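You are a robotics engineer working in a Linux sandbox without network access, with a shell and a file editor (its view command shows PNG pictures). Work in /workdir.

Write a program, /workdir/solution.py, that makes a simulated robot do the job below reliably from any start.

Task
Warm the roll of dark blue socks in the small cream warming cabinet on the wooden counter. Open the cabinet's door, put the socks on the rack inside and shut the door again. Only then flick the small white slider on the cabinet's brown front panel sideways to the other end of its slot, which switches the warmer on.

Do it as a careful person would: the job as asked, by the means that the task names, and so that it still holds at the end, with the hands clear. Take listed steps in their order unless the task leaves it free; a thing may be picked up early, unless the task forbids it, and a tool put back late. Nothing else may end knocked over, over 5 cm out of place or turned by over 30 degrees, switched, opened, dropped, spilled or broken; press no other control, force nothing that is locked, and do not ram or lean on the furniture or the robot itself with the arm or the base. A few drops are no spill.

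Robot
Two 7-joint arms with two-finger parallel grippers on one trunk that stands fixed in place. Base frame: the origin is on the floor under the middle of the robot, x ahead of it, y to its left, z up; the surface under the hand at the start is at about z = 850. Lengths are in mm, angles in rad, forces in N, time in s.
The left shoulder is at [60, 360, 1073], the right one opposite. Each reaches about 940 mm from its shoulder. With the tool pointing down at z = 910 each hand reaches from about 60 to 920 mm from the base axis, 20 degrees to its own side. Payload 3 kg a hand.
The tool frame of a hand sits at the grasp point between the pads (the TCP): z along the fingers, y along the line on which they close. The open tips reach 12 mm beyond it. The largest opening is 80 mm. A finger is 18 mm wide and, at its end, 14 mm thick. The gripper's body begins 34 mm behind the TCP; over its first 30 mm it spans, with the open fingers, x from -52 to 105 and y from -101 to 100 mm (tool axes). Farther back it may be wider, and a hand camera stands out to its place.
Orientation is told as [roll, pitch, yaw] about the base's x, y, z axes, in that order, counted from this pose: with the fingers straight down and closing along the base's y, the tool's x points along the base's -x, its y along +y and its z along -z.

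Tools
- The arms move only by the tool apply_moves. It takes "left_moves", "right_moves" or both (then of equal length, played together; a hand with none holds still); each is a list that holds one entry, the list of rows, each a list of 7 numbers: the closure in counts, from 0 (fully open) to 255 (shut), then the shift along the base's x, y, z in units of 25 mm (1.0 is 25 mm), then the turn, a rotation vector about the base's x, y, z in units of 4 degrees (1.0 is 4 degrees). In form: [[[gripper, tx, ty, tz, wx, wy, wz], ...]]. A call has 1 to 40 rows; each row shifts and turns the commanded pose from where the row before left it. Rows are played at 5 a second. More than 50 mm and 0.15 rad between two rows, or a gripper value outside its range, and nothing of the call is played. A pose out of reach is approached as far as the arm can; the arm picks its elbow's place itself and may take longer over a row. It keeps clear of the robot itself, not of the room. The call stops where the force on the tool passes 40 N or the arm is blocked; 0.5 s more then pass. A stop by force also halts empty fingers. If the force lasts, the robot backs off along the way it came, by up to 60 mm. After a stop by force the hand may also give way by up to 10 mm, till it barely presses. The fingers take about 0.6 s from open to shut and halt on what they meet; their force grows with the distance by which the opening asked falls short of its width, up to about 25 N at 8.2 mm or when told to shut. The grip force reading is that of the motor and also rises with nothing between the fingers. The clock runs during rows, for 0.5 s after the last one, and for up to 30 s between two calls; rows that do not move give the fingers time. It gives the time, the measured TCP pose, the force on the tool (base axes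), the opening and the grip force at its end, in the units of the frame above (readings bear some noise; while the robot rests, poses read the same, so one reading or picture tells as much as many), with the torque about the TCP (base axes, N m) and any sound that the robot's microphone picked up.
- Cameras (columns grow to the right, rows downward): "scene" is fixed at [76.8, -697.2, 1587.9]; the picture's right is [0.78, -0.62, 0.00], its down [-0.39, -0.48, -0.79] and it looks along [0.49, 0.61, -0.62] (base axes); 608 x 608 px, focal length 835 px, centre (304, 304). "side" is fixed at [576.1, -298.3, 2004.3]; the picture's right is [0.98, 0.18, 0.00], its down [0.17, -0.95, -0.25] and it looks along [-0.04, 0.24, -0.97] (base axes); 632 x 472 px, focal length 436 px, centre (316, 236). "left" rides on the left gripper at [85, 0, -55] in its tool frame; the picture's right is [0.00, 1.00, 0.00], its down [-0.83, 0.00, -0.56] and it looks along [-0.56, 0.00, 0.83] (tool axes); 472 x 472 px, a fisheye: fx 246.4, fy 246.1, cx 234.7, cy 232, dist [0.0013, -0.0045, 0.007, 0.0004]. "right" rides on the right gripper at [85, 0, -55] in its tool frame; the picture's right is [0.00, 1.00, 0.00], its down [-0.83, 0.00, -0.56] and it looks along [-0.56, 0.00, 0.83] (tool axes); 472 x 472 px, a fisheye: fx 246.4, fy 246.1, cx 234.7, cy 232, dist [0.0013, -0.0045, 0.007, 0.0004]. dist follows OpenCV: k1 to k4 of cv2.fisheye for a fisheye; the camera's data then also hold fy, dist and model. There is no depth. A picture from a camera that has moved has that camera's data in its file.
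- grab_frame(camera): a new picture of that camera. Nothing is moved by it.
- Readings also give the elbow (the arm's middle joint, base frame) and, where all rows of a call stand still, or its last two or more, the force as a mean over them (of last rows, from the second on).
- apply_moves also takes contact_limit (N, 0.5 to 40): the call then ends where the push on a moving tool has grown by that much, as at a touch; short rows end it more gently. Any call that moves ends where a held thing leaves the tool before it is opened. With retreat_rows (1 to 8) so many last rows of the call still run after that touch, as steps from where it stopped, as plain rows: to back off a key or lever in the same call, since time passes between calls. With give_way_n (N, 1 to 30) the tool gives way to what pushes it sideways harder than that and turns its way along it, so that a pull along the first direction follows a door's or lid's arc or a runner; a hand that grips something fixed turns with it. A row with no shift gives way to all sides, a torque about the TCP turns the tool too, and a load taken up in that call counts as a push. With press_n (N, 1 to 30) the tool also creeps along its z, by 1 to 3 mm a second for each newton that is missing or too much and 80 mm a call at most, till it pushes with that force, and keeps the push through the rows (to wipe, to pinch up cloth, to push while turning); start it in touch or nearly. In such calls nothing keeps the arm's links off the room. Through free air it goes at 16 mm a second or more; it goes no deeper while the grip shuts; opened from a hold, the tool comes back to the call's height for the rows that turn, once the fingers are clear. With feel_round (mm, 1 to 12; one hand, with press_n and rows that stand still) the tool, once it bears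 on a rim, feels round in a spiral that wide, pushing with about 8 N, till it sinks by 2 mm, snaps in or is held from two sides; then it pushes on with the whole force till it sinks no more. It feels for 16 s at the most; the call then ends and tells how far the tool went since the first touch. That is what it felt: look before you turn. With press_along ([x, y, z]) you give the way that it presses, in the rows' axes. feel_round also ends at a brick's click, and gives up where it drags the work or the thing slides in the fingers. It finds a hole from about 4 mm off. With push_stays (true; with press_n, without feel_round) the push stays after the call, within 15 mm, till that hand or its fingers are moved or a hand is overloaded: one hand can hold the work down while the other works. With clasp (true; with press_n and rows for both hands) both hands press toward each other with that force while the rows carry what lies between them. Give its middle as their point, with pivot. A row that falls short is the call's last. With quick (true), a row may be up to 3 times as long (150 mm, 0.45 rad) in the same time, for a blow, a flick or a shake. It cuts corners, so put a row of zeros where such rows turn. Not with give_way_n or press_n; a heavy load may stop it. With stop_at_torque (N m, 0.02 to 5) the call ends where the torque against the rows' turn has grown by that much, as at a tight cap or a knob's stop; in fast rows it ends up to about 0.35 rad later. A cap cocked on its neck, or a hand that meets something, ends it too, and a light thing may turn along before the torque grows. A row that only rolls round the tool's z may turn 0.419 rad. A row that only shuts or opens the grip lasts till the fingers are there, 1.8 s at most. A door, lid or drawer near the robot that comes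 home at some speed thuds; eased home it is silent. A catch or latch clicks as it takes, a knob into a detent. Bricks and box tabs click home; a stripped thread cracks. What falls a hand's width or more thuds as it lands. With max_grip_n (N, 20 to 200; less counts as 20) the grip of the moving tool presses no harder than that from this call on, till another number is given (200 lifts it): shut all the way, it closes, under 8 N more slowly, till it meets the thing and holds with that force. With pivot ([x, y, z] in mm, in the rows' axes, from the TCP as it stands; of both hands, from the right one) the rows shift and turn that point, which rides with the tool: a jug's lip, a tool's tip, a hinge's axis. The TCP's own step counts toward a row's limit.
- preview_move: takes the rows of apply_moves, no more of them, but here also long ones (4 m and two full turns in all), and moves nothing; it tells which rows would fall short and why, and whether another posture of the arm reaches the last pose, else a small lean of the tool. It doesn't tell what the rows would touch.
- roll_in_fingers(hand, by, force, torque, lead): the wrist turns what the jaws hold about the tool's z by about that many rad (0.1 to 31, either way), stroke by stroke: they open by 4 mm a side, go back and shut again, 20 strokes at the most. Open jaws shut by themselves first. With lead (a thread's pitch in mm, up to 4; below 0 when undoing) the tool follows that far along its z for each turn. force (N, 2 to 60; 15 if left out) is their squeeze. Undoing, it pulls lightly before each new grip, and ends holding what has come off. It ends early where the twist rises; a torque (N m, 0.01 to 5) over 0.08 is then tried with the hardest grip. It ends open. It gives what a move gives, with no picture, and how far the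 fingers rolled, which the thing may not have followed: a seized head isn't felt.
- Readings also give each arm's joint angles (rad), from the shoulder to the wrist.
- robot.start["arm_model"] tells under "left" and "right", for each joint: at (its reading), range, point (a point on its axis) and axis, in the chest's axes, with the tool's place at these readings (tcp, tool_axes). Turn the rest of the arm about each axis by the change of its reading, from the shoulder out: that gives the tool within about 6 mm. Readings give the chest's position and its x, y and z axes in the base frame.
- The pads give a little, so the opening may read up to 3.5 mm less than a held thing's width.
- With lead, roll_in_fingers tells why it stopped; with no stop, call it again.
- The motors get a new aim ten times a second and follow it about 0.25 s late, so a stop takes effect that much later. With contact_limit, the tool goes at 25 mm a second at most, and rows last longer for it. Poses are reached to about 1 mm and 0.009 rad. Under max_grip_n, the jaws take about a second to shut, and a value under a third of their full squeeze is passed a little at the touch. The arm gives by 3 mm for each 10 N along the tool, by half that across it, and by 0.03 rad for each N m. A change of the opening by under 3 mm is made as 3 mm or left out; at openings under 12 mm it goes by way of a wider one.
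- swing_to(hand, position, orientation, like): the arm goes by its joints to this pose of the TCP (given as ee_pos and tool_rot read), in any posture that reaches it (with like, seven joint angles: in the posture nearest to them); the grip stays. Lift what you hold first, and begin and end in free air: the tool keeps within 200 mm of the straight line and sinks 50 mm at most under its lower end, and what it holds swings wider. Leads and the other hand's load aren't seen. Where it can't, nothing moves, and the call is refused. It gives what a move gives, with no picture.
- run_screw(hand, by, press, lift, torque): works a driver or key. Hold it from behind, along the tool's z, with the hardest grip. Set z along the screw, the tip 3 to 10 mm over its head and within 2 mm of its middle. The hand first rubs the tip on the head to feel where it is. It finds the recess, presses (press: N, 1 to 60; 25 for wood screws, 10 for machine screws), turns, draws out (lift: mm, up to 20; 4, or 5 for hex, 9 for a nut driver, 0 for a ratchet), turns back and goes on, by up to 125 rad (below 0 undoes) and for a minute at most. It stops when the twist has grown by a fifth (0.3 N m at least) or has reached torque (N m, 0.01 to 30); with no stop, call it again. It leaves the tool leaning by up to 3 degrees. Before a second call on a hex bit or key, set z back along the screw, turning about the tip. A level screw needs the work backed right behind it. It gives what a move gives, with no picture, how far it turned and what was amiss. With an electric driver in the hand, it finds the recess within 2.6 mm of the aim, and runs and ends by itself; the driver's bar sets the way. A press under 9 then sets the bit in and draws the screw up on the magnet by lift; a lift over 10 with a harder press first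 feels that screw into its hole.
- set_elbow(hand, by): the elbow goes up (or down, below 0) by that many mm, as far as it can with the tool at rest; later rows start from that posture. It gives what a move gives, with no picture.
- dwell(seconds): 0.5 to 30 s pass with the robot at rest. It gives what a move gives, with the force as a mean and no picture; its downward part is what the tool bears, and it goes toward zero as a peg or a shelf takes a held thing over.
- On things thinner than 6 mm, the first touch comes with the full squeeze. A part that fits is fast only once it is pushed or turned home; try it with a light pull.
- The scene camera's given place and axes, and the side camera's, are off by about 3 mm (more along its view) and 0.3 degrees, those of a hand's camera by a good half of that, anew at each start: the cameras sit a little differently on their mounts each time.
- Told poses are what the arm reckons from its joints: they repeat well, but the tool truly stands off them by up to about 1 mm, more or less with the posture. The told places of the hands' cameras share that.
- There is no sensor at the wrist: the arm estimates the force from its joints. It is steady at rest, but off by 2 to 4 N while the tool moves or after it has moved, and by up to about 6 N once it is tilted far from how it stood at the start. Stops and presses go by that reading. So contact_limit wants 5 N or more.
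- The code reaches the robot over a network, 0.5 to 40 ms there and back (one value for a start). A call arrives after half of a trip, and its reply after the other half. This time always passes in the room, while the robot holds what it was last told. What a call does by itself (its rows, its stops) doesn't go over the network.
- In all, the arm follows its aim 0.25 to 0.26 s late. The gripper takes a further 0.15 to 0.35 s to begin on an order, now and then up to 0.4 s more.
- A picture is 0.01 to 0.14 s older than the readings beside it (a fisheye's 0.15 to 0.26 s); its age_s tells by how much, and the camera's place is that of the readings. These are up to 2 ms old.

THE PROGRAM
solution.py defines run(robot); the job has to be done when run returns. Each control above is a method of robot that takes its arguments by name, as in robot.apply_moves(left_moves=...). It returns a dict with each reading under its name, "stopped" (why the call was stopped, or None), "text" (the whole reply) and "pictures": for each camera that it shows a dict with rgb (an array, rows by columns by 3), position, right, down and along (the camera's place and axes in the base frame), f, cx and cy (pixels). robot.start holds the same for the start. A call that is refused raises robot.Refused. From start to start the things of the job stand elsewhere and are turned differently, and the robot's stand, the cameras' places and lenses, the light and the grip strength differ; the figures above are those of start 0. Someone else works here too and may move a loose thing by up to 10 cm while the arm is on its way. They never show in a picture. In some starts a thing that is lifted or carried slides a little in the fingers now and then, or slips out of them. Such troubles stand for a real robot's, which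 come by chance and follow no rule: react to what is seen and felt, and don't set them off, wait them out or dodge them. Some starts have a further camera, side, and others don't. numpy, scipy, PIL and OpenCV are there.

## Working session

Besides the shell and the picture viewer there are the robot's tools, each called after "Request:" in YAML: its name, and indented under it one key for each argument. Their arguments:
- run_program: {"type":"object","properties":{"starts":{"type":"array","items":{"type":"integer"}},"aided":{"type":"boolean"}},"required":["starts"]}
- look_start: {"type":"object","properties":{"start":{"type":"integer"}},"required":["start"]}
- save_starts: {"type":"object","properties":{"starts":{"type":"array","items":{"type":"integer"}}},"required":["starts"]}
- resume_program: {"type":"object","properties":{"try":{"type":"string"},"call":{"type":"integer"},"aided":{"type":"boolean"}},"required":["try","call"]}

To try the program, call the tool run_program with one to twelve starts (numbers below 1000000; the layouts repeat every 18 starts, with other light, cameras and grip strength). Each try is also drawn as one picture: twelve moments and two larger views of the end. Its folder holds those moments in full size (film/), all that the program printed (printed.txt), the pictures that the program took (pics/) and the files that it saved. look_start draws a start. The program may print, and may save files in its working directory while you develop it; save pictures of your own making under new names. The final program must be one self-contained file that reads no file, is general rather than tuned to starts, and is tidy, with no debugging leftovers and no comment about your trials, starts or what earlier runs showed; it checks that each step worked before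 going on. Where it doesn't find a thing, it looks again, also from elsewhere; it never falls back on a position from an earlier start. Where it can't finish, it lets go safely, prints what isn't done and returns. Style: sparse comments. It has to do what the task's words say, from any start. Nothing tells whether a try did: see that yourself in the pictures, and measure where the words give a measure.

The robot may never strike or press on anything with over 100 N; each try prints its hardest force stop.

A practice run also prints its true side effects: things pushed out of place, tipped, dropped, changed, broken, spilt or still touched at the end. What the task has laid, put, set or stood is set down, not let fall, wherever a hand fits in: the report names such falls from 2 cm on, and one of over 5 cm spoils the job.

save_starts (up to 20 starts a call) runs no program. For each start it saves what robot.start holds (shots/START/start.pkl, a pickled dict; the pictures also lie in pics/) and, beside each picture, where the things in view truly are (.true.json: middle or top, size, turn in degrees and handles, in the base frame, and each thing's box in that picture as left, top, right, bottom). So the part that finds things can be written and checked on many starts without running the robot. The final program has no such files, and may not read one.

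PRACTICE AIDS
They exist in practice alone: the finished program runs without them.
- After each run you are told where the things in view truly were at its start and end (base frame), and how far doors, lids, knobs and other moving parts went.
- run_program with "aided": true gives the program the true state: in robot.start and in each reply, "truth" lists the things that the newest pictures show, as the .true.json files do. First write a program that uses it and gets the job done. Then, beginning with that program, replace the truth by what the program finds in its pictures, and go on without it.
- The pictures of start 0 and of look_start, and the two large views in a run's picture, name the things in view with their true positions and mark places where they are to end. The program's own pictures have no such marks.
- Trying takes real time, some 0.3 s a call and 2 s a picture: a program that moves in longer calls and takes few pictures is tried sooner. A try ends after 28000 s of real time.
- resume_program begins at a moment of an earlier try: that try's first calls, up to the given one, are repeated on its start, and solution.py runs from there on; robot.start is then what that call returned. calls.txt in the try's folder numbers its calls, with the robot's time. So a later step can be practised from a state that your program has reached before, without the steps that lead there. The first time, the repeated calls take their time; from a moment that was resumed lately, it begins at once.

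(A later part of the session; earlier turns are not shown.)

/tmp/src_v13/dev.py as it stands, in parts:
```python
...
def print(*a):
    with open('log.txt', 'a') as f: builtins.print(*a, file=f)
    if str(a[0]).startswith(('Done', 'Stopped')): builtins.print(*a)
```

```bash
cd /workdir && sed -n 900,1330p solution.py
```

```text
        arm = self.arms[hand]
        offsets = arm.spheres(joints, self.opening(hand)) - self.spheres(hand)
        return np.linalg.norm(offsets[0, arm.link_of >= 3], axis=1).max()

    def swing(self, hand, way):
        """Take the arm through the postures in short swings. Where one is stopped, note it and go back a step."""
        steps = [way[0]] + [step for a, b in zip(way, way[1:])
                            for step in np.linspace(a, b, int(np.abs(b - a).max() / 0.6) + 2)[1:]]
        for before, joints in zip(steps, steps[1:]):
            if not self.swing_to(hand, joints):
                self.bumps[hand].append(joints)
                self.swing_to(hand, before)
                return False
            if self.stray(hand, joints) > 60:
                return False
        return True

    def views(self, pictures):
        centres = np.concatenate([self.spheres(hand)[0] for hand in HANDS])
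        radii = np.concatenate([self.arms[hand].radii for hand in HANDS])
        return [View(picture, centres, radii) for picture in pictures]

    def look(self, *cameras):
        """New views from these cameras, or from all."""
        self.state = self.robot.dwell(seconds=0.5)
        pictures = [self.robot.grab_frame(camera=camera)["pictures"][camera]
                    for camera in cameras or self.robot.start["pictures"]]
        return self.views(pictures)


class Unfinished(Exception):
    """A step of the job could not be done."""


RESTS = np.array([(turn, lean, 0, elbow, 0, wrist, 0) for turn in (0.65, 0.2, -0.25, -0.7, -1.15)
                  for lean, elbow, wrist in ((-0.5, 2.2, 1.4), (-0.9, 2.5, 1.5), (-1.3, 2.7, 1.4), (-0.5, 2.7, 0.9))])
SEARCH_SPOTS = [(-30, -500, SOCKS_Z), (30, -150, SOCKS_Z), (-60, -330, SOCKS_Z), (0, -700, SOCKS_Z)]


def other(hand):
    return HANDS[hand == HANDS[0]]


class Job:
    def __init__(self, robot):
        self.body, self.rng = Body(robot), np.random.default_rng(0)
        self.cabinet, self.door, self.socks, self.loaded = None, 0.0, None, False
        self.tried = []

    # Planning and getting about

    def room(self, hand, alone=False, socks_box=SOCKS_BOX):
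        body = self.body
        loose = [(self.socks, socks_box)] if self.socks and socks_box and not self.loaded else []
        other_arm = None if alone else body.spheres(other(hand))
        return Room(body.arms[hand], self.cabinet, other_arm, loose, self.door > 0.5, body.bumps[hand])

    def choose(self, options, make_path, touch=None, tries=3000):
        """The best plan of the nearer hand, or of the other one if that does better; None if there is none."""
        body, best = self.body, None
        places = np.array([pose[0] for pose in make_path(options[0])])
        for hand in sorted(HANDS, key=lambda hand: 2 * np.linalg.norm(body.arms[hand].points[0] - places.mean(0))
                           + np.linalg.norm(body.pose(hand)[0] - places[0])):
            room, now = self.room(hand, True, None if touch == "socks" else SOCKS_BOX), body.joints(hand)
            plans = search(room, hand, options, make_path, now, self.rng, touch, tries)
            for plan, earlier in itertools.product(plans, self.tried):
                alike = earlier.option == plan.option or np.linalg.norm(earlier.joints[0] - plan.joints[0]) < 0.4
                if earlier.hand == hand and alike:
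                    plan.quality *= 0.8
            plan = max(plans, key=lambda plan: plan.quality - 0.03 * np.linalg.norm(plan.joints[0] - now), default=None)
            if plan and (best is None or plan.quality > best.quality + 0.05):
                best = plan
            if best and best.quality > 0.65:
                break
        return best

    def can_follow(self, hand, path, touch):
        room = self.room(hand, socks_box=None if touch == "socks" else SOCKS_BOX)
        quality = track(room, self.body.joints(hand)[None], [path], np.zeros(1, int), touch)[1][0]
        return quality > 0

    def travel(self, hand, goal, socks_box=SOCKS_BOX):
        for margin, turns in ((42, 400), (28, 1000), (18, 1200)):
            way = route(self.room(hand, socks_box=socks_box), self.body.joints(hand), goal,
                        self.body.opening(hand), self.door, self.rng, margin, turns)
            if way and self.body.swing(hand, way):
                return True
        return False

    def rest(self, hand, plan=None):
        """Take the arm to a resting posture, or leave it where it is if it is well out of the plan's way."""
        body, room = self.body, self.room(hand, alone=True)
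        arm, busy, now = body.arms[hand], body.arms[other(hand)], body.joints(hand)
        doors = {self.door} | {pose[3] for pose in (plan.path if plan else ())}
        sweep = busy.spheres(plan.joints, 80) if plan else body.spheres(other(hand))
        varied = np.clip(self.rng.normal(RESTS.repeat(20, 0), 0.4), arm.low + 0.3, arm.high - 0.3)
        for postures in (np.vstack([now, RESTS]), np.vstack([now, varied])):
            gaps = np.min([room.clearance(postures, 80, door) for door in doors], 0)
            if plan and gaps[0] > room.clearance(now, 80, self.door)[0] - 1:
                gaps[0] = np.inf
            spheres = arm.spheres(postures, 80)
            apart = np.min([Room.apart(spheres, arm.radii, pose[None], busy.radii) for pose in sweep], 0)
            merit = np.minimum(2.5 * gaps, apart).clip(max=140) - 8 * np.linalg.norm(postures - now, axis=1)
            if not plan:
                merit[np.linalg.norm(arm.pose(postures)[0] - self.cabinet.to_base(HANDLE), axis=1) < 350] = 0
            if any(k == 0 or self.travel(hand, postures[k]) for k in np.argsort(-merit)[:3] if merit[k] > 35):
                return True
        return False

    def take_up(self, plan, socks_box=SOCKS_BOX):
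        """Clear the way and bring the plan's hand to its first pose."""
        if plan is None:
            return False
        self.tried.append(plan)
        if not self.rest(other(plan.hand), plan):
            return False
        if abs(self.body.opening(plan.hand) - plan.path[0][2]) > 3:
            self.body.jaws(plan.hand, plan.path[0][2])
        return self.travel(plan.hand, plan.joints[0], socks_box)

    def stand_clear(self):
        """Let go of whatever is held, the socks once they are set down, and rest both arms."""
        body = self.body
        for hand in HANDS:
            if body.closure[hand] == 255:
                if body.grips(hand, 20, 72):
                    body.shift(hand, -45 * UP, stride=4, contact_limit=6)
                body.jaws(hand, min(80, body.opening(hand) + 30))
                body.draw_back(hand, 60)
        for hand in HANDS if self.cabinet else ():
            self.rest(hand)

    # Finding things

    def outlooks(self, targets):
        """Views from where the cameras are, and then with a hand's camera aimed at each target in turn."""
        yield self.body.look()
        for target in targets:
            if self.take_up(self.choose(LOOKOUTS, lambda option: lookout_path(self.cabinet, self.door, target, option),
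                                        tries=800)):
                yield self.body.look()

    def locate(self, views):
        cabinet = find_cabinet(views, locate_cabinet(views), 80)
        if cabinet:
            self.cabinet = cabinet
            self.see_socks(views)
        return bool(cabinet)

    def survey(self):
        body = self.body
        views = body.views(body.robot.start["pictures"].values())
        if self.locate(views):
            return
        for shift, turn in (((-90, 0, 30), 0), ((0, 0, 0), 45), ((0, 0, 0), -90)):
            for hand in HANDS:
                place, axes = body.commanded[hand]
                body.move(hand, [(place + shift, turn_z(rad(turn)) @ axes)], contact_limit=10)
            views = body.look()
            if self.locate(views):
                return
        raise Unfinished("the cabinet was not found")

    def refit(self, views):
        """Correct the shut cabinet's place from new views; False if they don't bear it out."""
        cabinet = find_cabinet(views, [self.cabinet], 22)
        self.cabinet = cabinet or self.cabinet
        return bool(cabinet)

    def see_door(self):
        for views in self.outlooks([self.cabinet.from_base(self.cabinet.swung(self.door).to_base(HANDLE))] * 2):
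            door = find_door(views, self.cabinet, self.door)
            if door is None and self.door == 0 and self.locate(views):
                door = 0.0
            if door is not None:
                self.door = door if door > rad(1.2) else 0.0
                return
        raise Unfinished("the door could not be seen")

    def see_socks(self, views, share_needed=0.6):
        socks, share = find_socks(views, self.cabinet)
        if share < share_needed:
            return False
        self.socks = socks.like(self.socks) if self.socks else socks
        return True

    def seek_socks(self):
        last_seen = [self.cabinet.from_base(self.socks.middle)] if self.socks else []
        if not any(self.see_socks(views) for views in self.outlooks(last_seen + SEARCH_SPOTS)):
            raise Unfinished("the socks were not found")

    # The door

    def door_plan(self, ends):
        plans = []
        for end in ends:
            plan = self.choose(door_grasps(self.door, end),
                               lambda option: door_path(self.cabinet, self.door, end, option), "handle")
            if plan and plan.quality > 0.4:
                return plan
            plans += [plan] if plan else []
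        return max(plans, key=lambda plan: plan.quality, default=None)

    def lead_door(self, hand, poses):
        """Take the gripped handle through the poses, giving way to any strain toward or away from the hinge."""
        body, offset = self.body, np.zeros(3)
        for first in range(0, len(poses), 3):
            place = body.commanded[hand][0]
            outward = (place - self.cabinet.origin) * (1, 1, 0) / np.hypot(*HANDLE[:2])
            offset += outward * (outward @ (body.pose(hand)[0] - place))
            eased = [(place + offset, axes) for place, axes, *_ in poses[first:first + 3]]
            if not (body.move(hand, eased, contact_limit=18) and body.grips(hand, 6, 15)):
                return False
        return True

    def press_home(self, hand, pose, way, depths):
        """Ease on beyond the pose until something clicks or stands firm; False if neither is felt."""
        body, clicks, idle = self.body, self.body.clicks, self.body.force(hand)
        for depth in depths:
            free = body.move(hand, [(pose[0] + depth * way, pose[1])], stride=4)
            if body.clicks > clicks or not free or (idle - body.force(hand)) @ way > 31:
                return True
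        return False

    def swing_door(self, ends):
        """Swing the door by its handle to the first of these angles that an arm can reach; True if that was felt."""
        body, plan = self.body, self.door_plan(ends)
        if not self.take_up(plan) or (self.door == 0 and not self.refit(body.look())):
            return False
        hand, end, done = plan.hand, plan.path[-1][3], False
        path = door_path(self.cabinet, self.door, end, plan.option)
        if not self.can_follow(hand, path, "handle") or not body.move(hand, path[:1]):
            return False
        if body.move(hand, path[1:3], contact_limit=10):
            body.jaws(hand, 0)
            if body.grips(hand, 6, 15):
                if end > 0:
                    done = body.move(hand, path[3:4], stride=4) and self.lead_door(hand, path[4:-3])
                elif self.lead_door(hand, path[3:-4]):
                    home = body.commanded[hand][0] + path[-4][0] - path[-5][0], path[-4][1]
                    done = self.press_home(hand, home, self.cabinet.axes[:, 0], (-8, -4, *range(-1, 18, 2)))
                x, y, _ = self.cabinet.from_base(body.pose(hand)[0])
                self.door = max(0.0, wrap(np.arctan2(HANDLE[1], HANDLE[0]) - np.arctan2(y, x)))
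            body.jaws(hand, 34)
        body.draw_back(hand, 60)
        return done

    def open_door(self):
        for _ in range(5):
            if self.swing_door(rad((90, 80, 72))):
                return
            self.see_door()
            if self.door > rad(70):
                return
        raise Unfinished("the door could not be opened")

    def shut_door(self):
        for _ in range(5):
            pressed_home = self.swing_door([0.0])
            self.see_door()
            if pressed_home and self.door == 0:
                return
        raise Unfinished("the door could not be shut")

    # The socks

    def socks_inside(self):
        ends = self.cabinet.from_base(self.socks.middle + np.outer((-1, 1), ROLL_HALF * self.socks.along))
        side = ROLL_RADIUS * np.sqrt(max(0.0, 1 - (self.socks.along @ self.cabinet.axes[:, 0]) ** 2))
        return self.socks.foot > RACK_Z - 10 and ends[:, 0].min() - side > 22 and -295 < ends[:, 1].mean() < -10

    def socks_plan(self):
        """A plan to load the socks, or else to shift them to a spot from which that goes well, and its path maker."""
        def load_from(socks):
            return self.choose(LOADS, lambda option: load_path(self.cabinet, self.door, socks, option), "socks")

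        plan, make_path = load_from(self.socks), lambda option: load_path(self.cabinet, self.door, self.socks, option)
        best = (plan.quality if plan else 0, plan, make_path)
        for spot in STAGING_SPOTS:
            if best[0] > 0.45:
                break
            staged = Socks(*self.cabinet.to_base((*spot[:2], SOCKS_Z)), self.cabinet.yaw + spot[2])
            later = load_from(staged)
            if later and later.quality - 0.1 > best[0]:
                def make_path(option, spot=spot):
                    return shift_path(self.cabinet, self.door, self.socks, spot, option)
                plan = self.choose(SHIFTS, make_path, "socks")
                if plan and min(plan.quality, later.quality) - 0.1 > best[0]:
                    best = (min(plan.quality, later.quality) - 0.1, plan, make_path)
        return best[1:]

    def close_in(self, plan, make_path):
        """Bring the open fingers round the roll, looking again on the way. Gives the path as corrected, or None."""
        body, hand, path = self.body, plan.hand, None
        for first, last, allowed in ((HOVER, ABOVE, 35), (ABOVE, GRASP, 15)):
            before, views = self.socks, body.look(hand)
            if (not (self.see_socks(views) or before.still_in(views[0]))
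                    or np.linalg.norm(self.socks.middle - before.middle) > allowed
                    or abs(wrap(self.socks.yaw - before.yaw)) > rad(allowed)):
                break
            corrected = make_path(plan.option)
            if not self.can_follow(hand, corrected[first:], "socks"):
                break
            path = corrected
            if not body.move(hand, path[first:last + 1], contact_limit=8):
                break
        else:
            if self.socks.still_in(body.look(hand)[0]):
                return path
        if path:
            body.move(hand, [path[HOVER]])
        return None

    def move_socks(self, plan, make_path):
        """Carry the roll along the plan's path. If anything goes amiss, set it down and draw back."""
        body, hand = self.body, plan.hand
        path = self.close_in(plan, make_path)
        if not path:
            return
        self.tried.clear()
        body.jaws(hand, 0)
        for first, last, options in ((LIFTED, LIFTED, {"stride": 10}), (LIFTED + 1, HALFWAY, {"stride": 10}),
                                     (HALFWAY + 1, OVER, {"contact_limit": 10})):
            if not (body.grips(hand, 20, 72) and body.move(hand, path[first:last + 1], **options)):
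                return self.back_out(hand, path)
        body.move(hand, [path[DOWN]], stride=4, contact_limit=6)
        body.jaws(hand, 80)
        body.move(hand, path[DOWN + 2:], contact_limit=12)

    def back_out(self, hand, path):
        body = self.body
        place, holding = body.pose(hand)[0], body.grips(hand, 20, 72)
        passed = int(np.argmin([np.linalg.norm(pose[0] - place) for pose in path[LIFTED:OVER + 1]])) + LIFTED
        if not holding:
            body.jaws(hand, 80)
        if passed > HALFWAY and self.cabinet.from_base(place)[0] > LANE + 15:
            body.move(hand, path[HALFWAY:passed][::-1], contact_limit=12)
        if holding:
            depth = body.pose(hand)[0][2] - path[GRASP][0][2] + self.socks.foot - COUNTER_Z
            body.shift(hand, -depth * UP, stride=4, contact_limit=6)
            body.jaws(hand, 80)
        way = body.commanded[hand][1] @ path[GRASP][1].T @ (path[HOVER][0] - path[GRASP][0])
        body.shift(hand, way * (1 if holding or passed == LIFTED else 0.7), contact_limit=12)

    def rake_plan(self):
        """A plan to draw the roll toward an open place, as straight as there is room for, and its stroke."""
        straight = rake_stroke(self.cabinet, self.socks)
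        for veer, rakes in itertools.product((0, 40, -40, 75, -75), RAKES) if np.linalg.norm(straight) > 15 else ():
            stroke = turn_z(rad(veer)) @ straight
            plan = self.choose(rakes, lambda option: rake_path(self.cabinet, self.door, self.socks, stroke, option),
                               "socks", 1500)
            if plan and plan.quality > 0.25:
                return plan, stroke
        return None, None

    def rake_socks(self):
        """Draw the roll out of a place where it can't be gripped. False if there is no way to."""
        body, (plan, stroke) = self.body, self.rake_plan()
        if not self.take_up(plan):
            return False
        hand, before = plan.hand, self.socks
        self.see_socks(body.look(hand))
        path = rake_path(self.cabinet, self.door, self.socks, stroke, plan.option)
        if np.linalg.norm(self.socks.middle - before.middle) < 25 and self.can_follow(hand, path, "socks"):
            if body.move(hand, path[:2], contact_limit=8):
                body.move(hand, path[2:3], stride=3, contact_limit=14)
                body.shift(hand, stroke, stride=4, contact_limit=14)
                body.move(hand, path[-2:-1], stride=4)
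            body.shift(hand, path[-1][0] - path[-2][0], contact_limit=12)
        return True

    def load_socks(self):
        for _ in range(20):
            self.seek_socks()
            if self.socks_inside():
                self.loaded = True
                return
            plan, make_path = self.socks_plan()
            if (plan is None or plan.quality < 0.2) and self.rake_socks():
                continue
            if self.take_up(plan, SOCKS_AREA):
                self.move_socks(plan, make_path)
        raise Unfinished("the socks could not be put on the rack")

    # The slider

    def see_knob(self, hand):
        """Where the knob stands in its slot, read against the cabinet as the hand's own camera shows it."""
        views = self.body.look(hand)
        cabinet = find_cabinet(views, [self.cabinet], 22)
        knob = find_knob(views[0], cabinet) if cabinet else None
        return knob

    def switch_on(self):
        body, goal = self.body, None
        for _ in range(5):
            plan = self.choose(FLICKS, lambda option: slider_path(self.cabinet, *SLIDER_ENDS, option), "slider", 1000)
            knob = self.see_knob(plan.hand) if self.take_up(plan) and self.refit(body.look()) else None
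            if knob is None:
                continue
            hand = plan.hand
            goal = goal or max(SLIDER_ENDS, key=lambda end: abs(end - knob))
            if abs(knob - goal) > 3:
                path = slider_path(self.cabinet, knob, goal, plan.option)
                if not self.can_follow(hand, path, "slider") or not body.move(hand, path[:1]):
                    continue
                if body.move(hand, path[1:3], contact_limit=8):
                    way = np.sign(goal - knob) * self.cabinet.axes[:, 1]
                    self.press_home(hand, path[3], way, (-11, -7, -3, 0, 2, 4, 6, 8))
                    body.move(hand, [(path[3][0] - 6 * way, path[3][1])])
                body.draw_back(hand, 60)
                knob = self.see_knob(hand)
            if knob is not None and abs(knob - goal) <= 3:
                return
        raise Unfinished("the slider could not be moved")


def run(robot):
    job = Job(robot)
    steps = [("find the cabinet", job.survey), ("open the door", job.open_door),
             ("put the socks on the rack", job.load_socks), ("shut the door", job.shut_door),
             ("switch the warmer on", job.switch_on)]
    try:
        while steps:
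            steps[0][1]()
            steps.pop(0)
            job.tried.clear()
        print("Done: the socks are on the rack, the door is shut and the warmer is on.")
    except (Unfinished, robot.Refused) as trouble:
        print(f"Stopped: {trouble}. Not done: {', '.join(name for name, _ in steps)}.")
    job.stand_clear()
```

View /workdir/pics/racks.png

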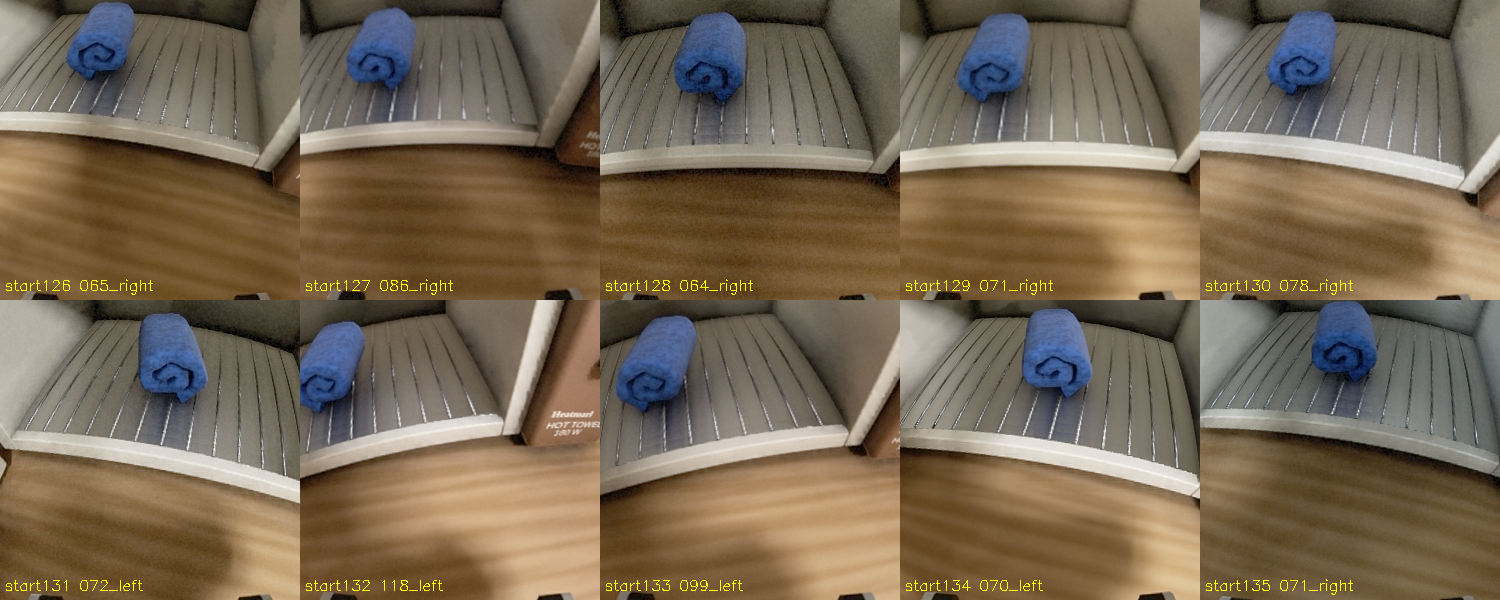

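```bash
cd /workdir && head -c 5000 runs/027_start132/calls.txt; echo; for s in 126 127 128 129 130 131 132 133 134 135; do echo "== $s $(wc -l < runs/027_start$s/calls.txt) $(ls runs/027_start$s/pics | wc -l)"; done
```

```text
1 7.8 s apply_moves
2 9.3 s swing_to
3 10.9 s swing_to
4 12.3 s swing_to
5 13.7 s swing_to
6 15.1 s swing_to
7 16.3 s swing_to
8 17.3 s dwell
9 17.4 s grab_frame
10 17.4 s grab_frame
11 17.4 s grab_frame
12 17.5 s grab_frame
13 18.9 s apply_moves
14 22.0 s apply_moves
15 23.6 s apply_moves
16 25.9 s apply_moves
17 30.5 s apply_moves
18 35.0 s apply_moves
19 39.5 s apply_moves
20 44.0 s apply_moves
21 45.5 s apply_moves
22 46.9 s apply_moves
23 47.9 s dwell
24 48.0 s grab_frame
25 48.0 s grab_frame
26 48.1 s grab_frame
27 48.1 s grab_frame
28 62.2 s swing_to
29 63.8 s swing_to
30 64.8 s dwell
31 64.8 s grab_frame
32 67.9 s apply_moves
33 68.9 s dwell
34 69.0 s grab_frame
35 73.0 s apply_moves
36 74.0 s dwell
37 74.1 s grab_frame
38 75.7 s apply_moves
39 76.7 s apply_moves
40 82.8 s apply_moves
41 90.1 s apply_moves
42 91.1 s apply_moves
43 92.9 s apply_moves
44 98.2 s apply_moves
45 99.2 s dwell
46 99.3 s grab_frame
47 99.3 s grab_frame
48 99.4 s grab_frame
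49 99.4 s grab_frame
50 106.4 s swing_to
51 107.9 s swing_to
52 109.6 s swing_to
53 111.3 s apply_moves
54 113.1 s swing_to
55 114.5 s swing_to
56 115.8 s swing_to
57 117.2 s swing_to
58 118.5 s swing_to
59 119.9 s swing_to
60 121.0 s dwell
61 121.0 s grab_frame
62 123.8 s apply_moves
63 124.8 s dwell
64 124.9 s grab_frame
65 128.4 s apply_moves
66 129.5 s dwell
67 129.5 s grab_frame
68 131.6 s apply_moves
69 133.1 s apply_moves
70 136.3 s apply_moves
71 138.0 s apply_moves
72 141.4 s apply_moves
73 142.5 s dwell
74 142.5 s grab_frame
75 142.6 s grab_frame
76 142.6 s grab_frame
77 142.7 s grab_frame
78 147.8 s swing_to
79 148.9 s dwell
80 148.9 s grab_frame
81 151.7 s apply_moves
82 152.7 s dwell
83 152.7 s grab_frame
84 156.3 s apply_moves
85 157.3 s dwell
86 157.4 s grab_frame
87 159.6 s apply_moves
88 161.1 s apply_moves
89 163.5 s apply_moves
90 172.6 s apply_moves
91 173.9 s apply_moves
92 175.6 s apply_moves
93 185.2 s apply_moves
94 186.3 s dwell
95 186.3 s grab_frame
96 186.4 s grab_frame
97 186.4 s grab_frame
98 186.5 s grab_frame
99 191.4 s apply_moves
100 193.1 s swing_to
101 194.3 s swing_to
102 196.5 s swing_to
103 198.0 s swing_to
104 199.3 s swing_to
105 201.4 s swing_to
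106 203.0 s apply_moves
107 206.1 s apply_moves
108 207.7 s apply_moves
109 212.3 s apply_moves
110 216.8 s apply_moves
111 221.3 s apply_moves
112 225.8 s apply_moves
113 227.8 s apply_moves
114 228.7 s apply_moves
115 229.5 s apply_moves
116 231.4 s apply_moves
117 232.6 s apply_moves
118 233.6 s dwell
119 233.7 s grab_frame
120 233.7 s grab_frame
121 233.8 s grab_frame
122 233.8 s grab_frame
123 236.4 s apply_moves
124 237.8 s swing_to
125 239.1 s swing_to
126 240.2 s swing_to
127 241.5 s swing_to
128 242.5 s dwell
129 242.6 s grab_frame
130 242.6 s grab_frame
131 242.7 s grab_frame
132 242.7 s grab_frame
133 244.3 s dwell
134 244.4 s grab_frame
135 245.3 s apply_moves
136 248.2 s apply_moves
137 249.4 s apply_moves
138 250.2 s apply_moves
139 251.1 s apply_moves
140 251.9 s apply_moves
141 252.6 s apply_moves
142 254.1 s apply_moves
143 255.2 s dwell
144 255.2 s grab_frame
145 257.1 s swing_to
146 258.8 s swing_to
147 260.6 s swing_to

== 126 103 58
== 127 122 72
== 128 99 58
== 129 109 58
== 130 114 58
== 131 110 58
== 132 147 86
== 133 128 72
== 134 107 58
== 135 113 58
```

```bash
cd /workdir && cat > /tmp/mont.py <<'E'
import sys, glob, os, cv2, numpy as np
rows=[]
for s in sys.argv[1:]:
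    fs=sorted(glob.glob(f'/workdir/runs/027_start{s}/pics/*.png'))
    print(s,[os.path.basename(f)[:-4] for f in fs])
E
python3 /tmp/mont.py 127 132 133; sed -n 20,100p runs/027_start127/calls.txt | awk '{printf "%s:%s:%s ", $1,$2,$4}'; echo; echo;  sed -n 20,105p runs/027_start133/calls.txt | awk '{printf "%s:%s:%s ", $1,$2,$4}'
```

```text
127 ['000_left', '000_right', '000_scene', '000_side', '008_scene', '009_right', '010_left', '011_side', '027_scene', '028_right', '029_left', '030_side', '036_right', '040_right', '044_right', '056_scene', '057_right', '058_left', '059_side', '066_right', '070_right', '074_right', '085_scene', '086_right', '087_left', '088_side', '111_scene', '112_right', '113_left', '114_side', '125_scene', '126_right', '127_left', '128_side', '130_right', '141_right']
132 ['000_left', '000_right', '000_scene', '000_side', '011_scene', '012_right', '013_left', '014_side', '030_scene', '031_right', '032_left', '033_side', '038_right', '042_right', '046_right', '058_scene', '059_right', '060_left', '061_side', '076_left', '079_left', '083_left', '091_scene', '092_right', '093_left', '094_side', '097_left', '101_left', '104_left', '116_scene', '117_right', '118_left', '119_side', '144_scene', '145_right', '146_left', '147_side', '154_scene', '155_right', '156_left', '157_side', '159_left', '169_left']
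133 ['000_left', '000_right', '000_scene', '000_side', '012_scene', '013_right', '014_left', '015_side', '031_scene', '032_right', '033_left', '034_side', '040_right', '044_right', '048_right', '060_scene', '061_right', '062_left', '063_side', '078_left', '081_left', '085_left', '097_scene', '098_right', '099_left', '100_side', '121_scene', '122_right', '123_left', '124_side', '132_scene', '133_right', '134_left', '135_side', '137_left', '147_left']
20:45.4:dwell 21:45.5:grab_frame 22:45.5:grab_frame 23:45.5:grab_frame 24:45.6:grab_frame 25:55.6:swing_to 26:56.9:swing_to 27:57.7:swing_to 28:58.8:dwell 29:58.8:grab_frame 30:61.9:apply_moves 31:63.0:dwell 32:63.0:grab_frame 33:67.2:apply_moves 34:68.2:dwell 35:68.2:grab_frame 36:70.8:apply_moves 37:71.7:apply_moves 38:79.2:apply_moves 39:85.0:apply_moves 40:86.3:apply_moves 41:88.1:apply_moves 42:92.6:apply_moves 43:93.6:dwell 44:93.7:grab_frame 45:93.7:grab_frame 46:93.7:grab_frame 47:93.8:grab_frame 48:99.7:swing_to 49:101.0:swing_to 50:102.4:swing_to 51:103.7:swing_to 52:104.8:dwell 53:104.8:grab_frame 54:107.7:apply_moves 55:108.7:dwell 56:108.7:grab_frame 57:112.3:apply_moves 58:113.3:dwell 59:113.4:grab_frame 60:115.0:apply_moves 61:116.5:apply_moves 62:118.9:apply_moves 63:127.9:apply_moves 64:129.3:apply_moves 65:130.8:apply_moves 66:140.3:apply_moves 67:141.4:dwell 68:141.4:grab_frame 69:141.4:grab_frame 70:141.5:grab_frame 71:141.5:grab_frame 72:146.0:swing_to 73:147.3:swing_to 74:148.6:swing_to 75:149.4:swing_to 76:150.2:apply_moves 77:153.3:apply_moves 78:155.1:apply_moves 79:159.5:apply_moves 80:164.0:apply_moves 81:169.5:apply_moves 82:173.9:apply_moves 83:175.9:apply_moves 84:176.6:apply_moves 85:177.3:apply_moves 86:178.1:apply_moves 87:180.8:apply_moves 88:182.2:apply_moves 89:183.3:dwell 90:183.3:grab_frame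 91:183.3:grab_frame 92:183.4:grab_frame 93:183.4:grab_frame 94:186.6:swing_to 95:188.3:swing_to 96:190.7:swing_to 97:192.6:apply_moves 98:193.8:swing_to 99:195.1:swing_to 100:196.4:swing_to 

20:41.6:apply_moves 21:46.1:apply_moves 22:49.2:apply_moves 23:50.4:apply_moves 24:51.4:dwell 25:51.4:grab_frame 26:51.5:grab_frame 27:51.5:grab_frame 28:51.6:grab_frame 29:63.2:swing_to 30:64.6:swing_to 31:66.0:swing_to 32:67.0:dwell 33:67.0:grab_frame 34:70.8:apply_moves 35:71.8:dwell 36:71.9:grab_frame 37:75.9:apply_moves 38:76.9:dwell 39:76.9:grab_frame 40:78.6:apply_moves 41:79.5:apply_moves 42:86.5:apply_moves 43:93.2:apply_moves 44:94.5:apply_moves 45:96.2:apply_moves 46:100.8:apply_moves 47:101.8:dwell 48:101.8:grab_frame 49:101.9:grab_frame 50:101.9:grab_frame 51:102.0:grab_frame 52:107.2:swing_to 53:108.9:swing_to 54:110.6:swing_to 55:112.6:apply_moves 56:115.9:swing_to 57:117.8:swing_to 58:119.3:swing_to 59:120.6:swing_to 60:122.5:swing_to 61:124.0:swing_to 62:125.0:dwell 63:125.0:grab_frame 64:127.7:apply_moves 65:128.8:dwell 66:128.8:grab_frame 67:132.4:apply_moves 68:133.4:dwell 69:133.4:grab_frame 70:135.1:apply_moves 71:136.6:apply_moves 72:140.8:apply_moves 73:148.7:apply_moves 74:150.1:apply_moves 75:151.6:apply_moves 76:160.0:apply_moves 77:161.1:dwell 78:161.1:grab_frame 79:161.2:grab_frame 80:161.2:grab_frame 81:161.3:grab_frame 82:166.4:apply_moves 83:168.6:swing_to 84:170.4:swing_to 85:171.8:swing_to 86:173.1:swing_to 87:173.9:apply_moves 88:177.0:apply_moves 89:178.8:apply_moves 90:183.3:apply_moves 91:187.8:apply_moves 92:192.3:apply_moves 93:196.8:apply_moves 94:198.7:apply_moves 95:199.7:apply_moves 96:201.6:apply_moves 97:202.9:apply_moves 98:204.0:dwell 99:204.0:grab_frame 100:204.1:grab_frame 101:204.1:grab_frame 102:204.2:grab_frame 103:206.8:apply_moves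 104:208.2:swing_to 105:209.3:swing_to 
```

View /workdir/runs/027_start132/film.png

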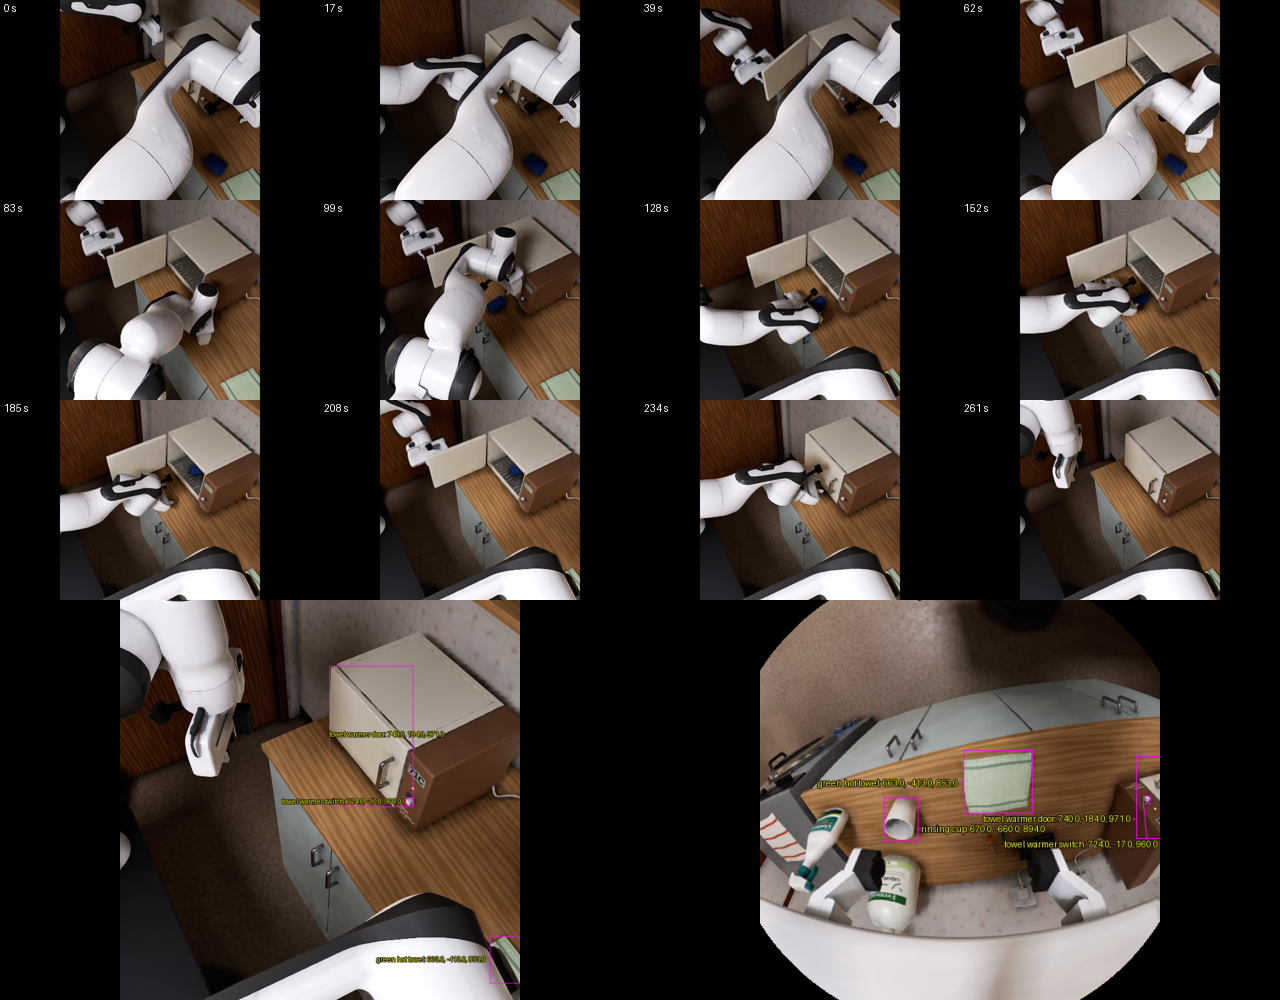

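```bash
cd /workdir && cat > /tmp/mont.py <<'E'
import cv2, numpy as np
sets={132:['058_scene','076_left','083_left','093_left','097_left'],127:['027_scene','044_right','056_scene','057_right','066_right'],133:['031_scene','048_right','060_scene','061_right','078_left']}
rows=[]
for s,ns in sets.items():
    r=[]
    for n in ns:
        im=cv2.resize(cv2.imread(f'/workdir/runs/027_start{s}/pics/{n}.png'),(320,320)); im=(255*(im/255)**0.7).astype(np.uint8)
        cv2.putText(im,f'{s} {n}',(4,312),0,0.5,(0,255,255),1); r.append(im)
    rows.append(np.hstack(r))
cv2.imwrite('/workdir/pics/regrips.png',np.vstack(rows))
E
python3 /tmp/mont.py; for s in 126 128 129 130 131 134 135; do echo "== $s"; awk '{printf "%s ", substr($4,1,1)}' runs/027_start$s/calls.txt; echo; done; grep -nE "DEV|debug|start[0-9]|open\(|truth" solution.py; python3 -c "import ast;ast.parse(open('/workdir/solution.py').read())" && diff solution.py runs/027_start135/solution.py && echo "final = tested"
```

```text
== 126
a s s s s s d g g g g a a a a a a a a a a d g g g g s s s s s s s d g a d g a d g a a a a a a a a d g g g g s s s s s s s a a a a a a a a a a a d g g g g s a s s s d g g g g d g a a a a a a a a d g s s s s 
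== 128
s s a s s s d g g g g a a a a a a a a a a d g g g g a s s s s s d g a d g a d g a a a a a a a a d g g g g a s s s s s a a a a a a a a a a a d g g g g a s s d g g g g d g a a a a a a a a d g s s s s 
== 129
a s s s s s d g g g g a a a a a a a a a a d g g g g s s s s s s s s s s s s d g a d g a d g a a a a a a a a d g g g g s s s s s s s a a a a a a a a a a a d g g g g s a s s s s d g g g g d g a a a a a a a a d g s s s s 
== 130
a s s s s s d g g g g a a a a a a a a a a d g g g g s s s s s a s s s s s s s s d g a d g a d g a a a a a a a a d g g g g s s a s s s s s s s a a a a a a a a a a a a d g g g g a s s s s d g g g g d g a a a a a a a a d g s s s s 
== 131
s a s s s s s s d g g g g a a a a a a a a a a d g g g g s a s s s s s s s s d g a d g a d g a a a a a a a a d g g g g a s s s s s s s a a a a a a a a a a a a d g g g g a s s s d g g g g d g a a a a a a a a d g s s s s s 
== 134
a s s s s s d g g g g a a a a a a a a a a d g g g g s s s a s s s s s s d g a d g a d g a a a a a a a a d g g g g a s s s s s s a a a a a a a a a a a d g g g g a s s s s d g g g g d g a a a a a a a a d g s s s s s 
== 135
s a s s s s s d g g g g a a a a a a a a a a d g g g g s s s s s s s s s s d g a d g a d g a a a a a a a a d g g g g s s s s s s s s s s s a a a a a a a a a a a a d g g g g a s s s s s d g g g g d g a a a a a a a a d g s s s s 
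final = tested
```

View /workdir/pics/regrips.png

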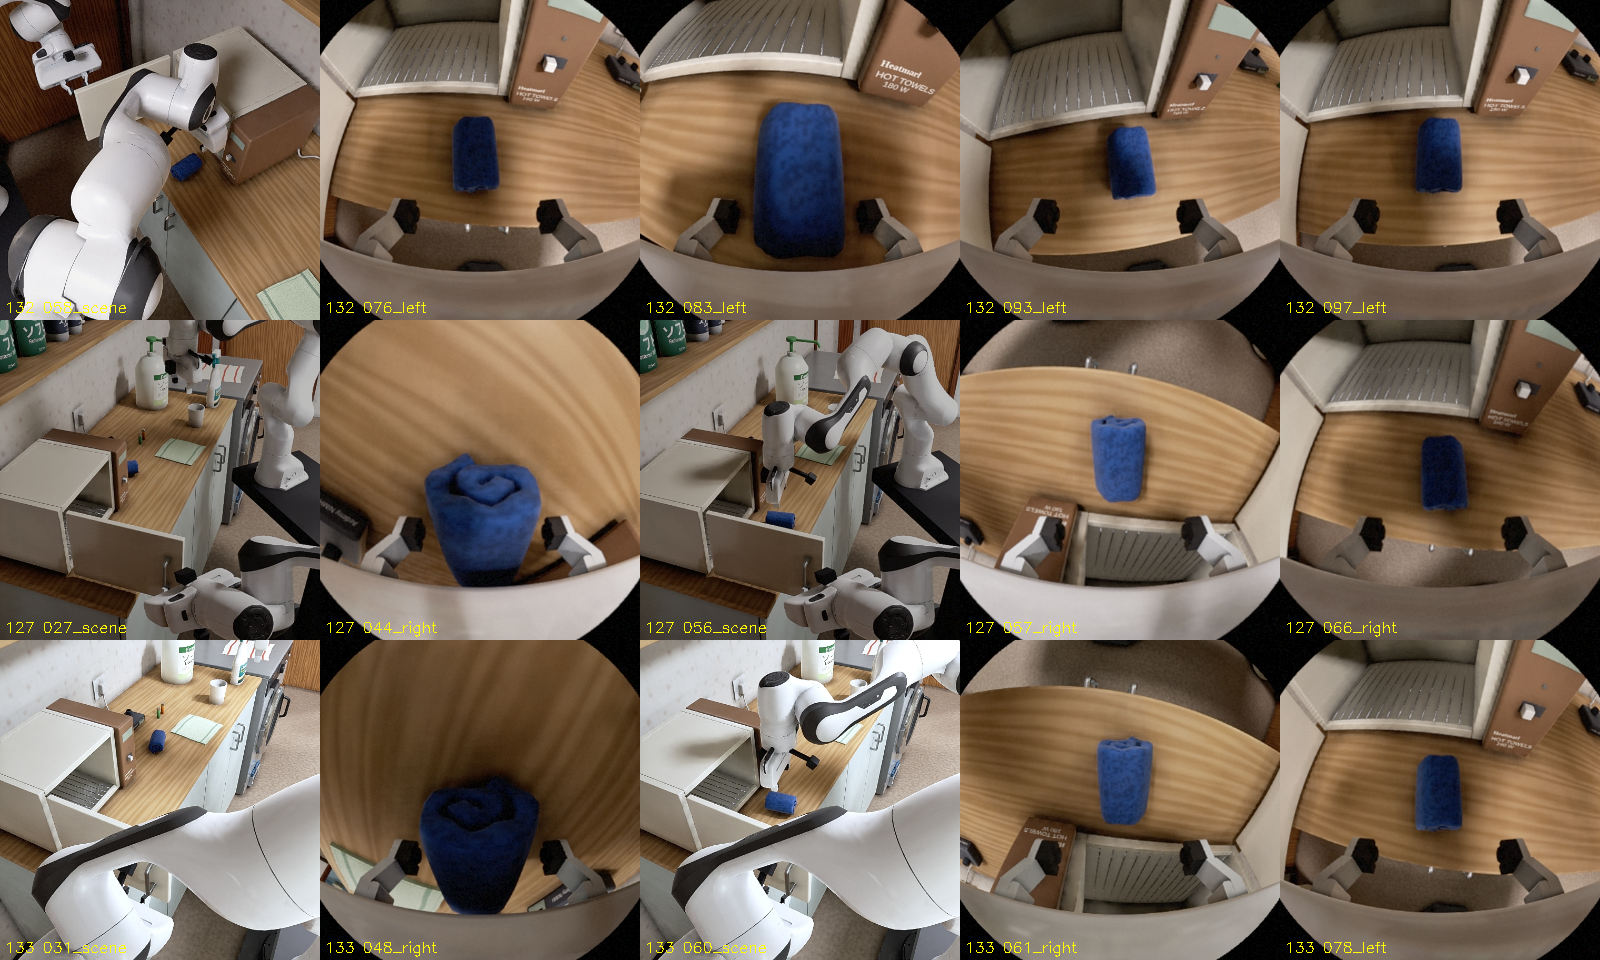

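```bash
cd /workdir && for d in runs/025_start*; do echo "== $d $(cmp -s $d/solution.py solution.py && echo same)"; awk '{printf "%s", substr($4,1,1)}' $d/calls.txt | grep -oE "dgadgadga+" | tr '\n' ' '; echo; done; for s in 117 124; do echo $s; ls runs/025_start$s/pics | grep png | tr '\n' ' '; echo; sed -n 25,100p runs/025_start$s/calls.txt | awk '{printf "%s:%s:%s ", $1,$2,substr($4,1,1)}'; echo; done
```

```text
== runs/025_start112 same
dgadgadgaaaaaaaa 
== runs/025_start117 same
dgadgadgaaaaaaa dgadgadgaaaaaaa 
== runs/025_start118 same
dgadgadgaaaaaaaa 
== runs/025_start119 same
dgadgadgaaaaaaaa 
== runs/025_start120 same
dgadgadgaaaaaaaa 
== runs/025_start121 same
dgadgadgaaaaaaaa 
== runs/025_start122 same
dgadgadgaaaaaaaa 
== runs/025_start123 same
dgadgadgaaaaaaaa 
== runs/025_start124 same
dgadgadgaaaaa dgadgadgaaaaaaaa 
== runs/025_start125 same
dgadgadgaaaaaaaa 
117
000_left.png 000_right.png 000_scene.png 000_side.png 011_scene.png 012_right.png 013_left.png 014_side.png 030_scene.png 031_right.png 032_left.png 033_side.png 047_right.png 049_scene.png 050_right.png 051_left.png 052_side.png 060_right.png 063_right.png 067_right.png 079_scene.png 080_right.png 081_left.png 082_side.png 089_right.png 093_right.png 096_right.png 108_scene.png 109_right.png 110_left.png 111_side.png 135_scene.png 136_right.png 137_left.png 138_side.png 148_scene.png 149_right.png 150_left.png 151_side.png 153_left.png 164_left.png 
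25:49.1:g 26:49.1:g 27:49.2:g 28:55.0:s 29:56.6:s 30:58.1:s 31:59.6:s 32:61.1:s 33:63.2:s 34:64.8:s 35:66.3:s 36:67.8:s 37:68.8:d 38:68.8:g 39:70.1:d 40:70.1:g 41:70.2:g 42:70.2:g 43:70.2:g 44:80.4:s 45:81.7:s 46:83.2:s 47:84.7:s 48:85.7:d 49:85.8:g 50:88.7:a 51:89.7:d 52:89.8:g 53:94.0:a 54:95.0:d 55:95.1:g 56:97.2:a 57:98.1:a 58:105.6:a 59:111.3:a 60:112.7:a 61:114.2:a 62:118.7:a 63:119.7:d 64:119.8:g 65:119.8:g 66:119.8:g 67:119.9:g 68:125.6:s 69:127.0:s 70:128.2:s 71:129.4:s 72:130.5:d 73:130.5:g 74:133.3:a 75:134.3:d 76:134.4:g 77:137.9:a 78:139.0:d 79:139.0:g 80:141.1:a 81:143.2:a 82:147.5:a 83:155.3:a 84:156.9:a 85:158.6:a 86:166.7:a 87:167.8:d 88:167.8:g 89:167.8:g 90:167.9:g 91:167.9:g 92:172.9:s 93:174.2:s 94:175.7:s 95:177.1:s 96:178.5:s 97:179.8:s 98:181.0:s 99:181.8:a 100:184.9:a 
124
000_left.png 000_right.png 000_scene.png 000_side.png 011_scene.png 012_right.png 013_left.png 014_side.png 030_scene.png 031_right.png 032_left.png 033_side.png 042_right.png 045_right.png 049_right.png 058_scene.png 059_right.png 060_left.png 061_side.png 065_right.png 068_right.png 072_right.png 085_scene.png 086_right.png 087_left.png 088_side.png 111_scene.png 112_right.png 113_left.png 114_side.png 119_scene.png 120_right.png 121_left.png 122_side.png 124_left.png 135_left.png 
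25:46.8:g 26:46.9:g 27:46.9:g 28:52.7:s 29:54.1:s 30:55.5:s 31:56.8:s 32:58.2:s 33:59.3:d 34:59.3:g 35:62.0:a 36:63.0:d 37:63.1:g 38:66.6:a 39:67.6:d 40:67.6:g 41:69.8:a 42:71.3:a 43:74.4:a 44:76.3:a 45:79.7:a 46:80.8:d 47:80.8:g 48:80.8:g 49:80.8:g 50:80.8:g 51:85.3:s 52:86.3:d 53:86.3:g 54:89.0:a 55:90.1:d 56:90.1:g 57:93.7:a 58:94.7:d 59:94.7:g 60:96.7:a 61:98.2:a 62:106.7:a 63:108.2:a 64:116.9:a 65:118.2:a 66:119.7:a 67:128.8:a 68:129.8:d 69:129.8:g 70:129.8:g 71:129.9:g 72:129.9:g 73:135.2:s 74:136.3:s 75:137.7:s 76:139.0:s 77:140.4:s 78:141.2:s 79:142.0:a 80:145.1:a 81:146.6:a 82:151.1:a 83:155.6:a 84:160.0:a 85:164.5:a 86:166.4:a 87:167.3:a 88:169.7:a 89:171.1:a 90:172.1:d 91:172.1:g 92:172.1:g 93:172.1:g 94:172.1:g 95:174.5:a 96:175.4:s 97:176.3:s 98:177.3:d 99:177.4:g 100:177.4:g 
```

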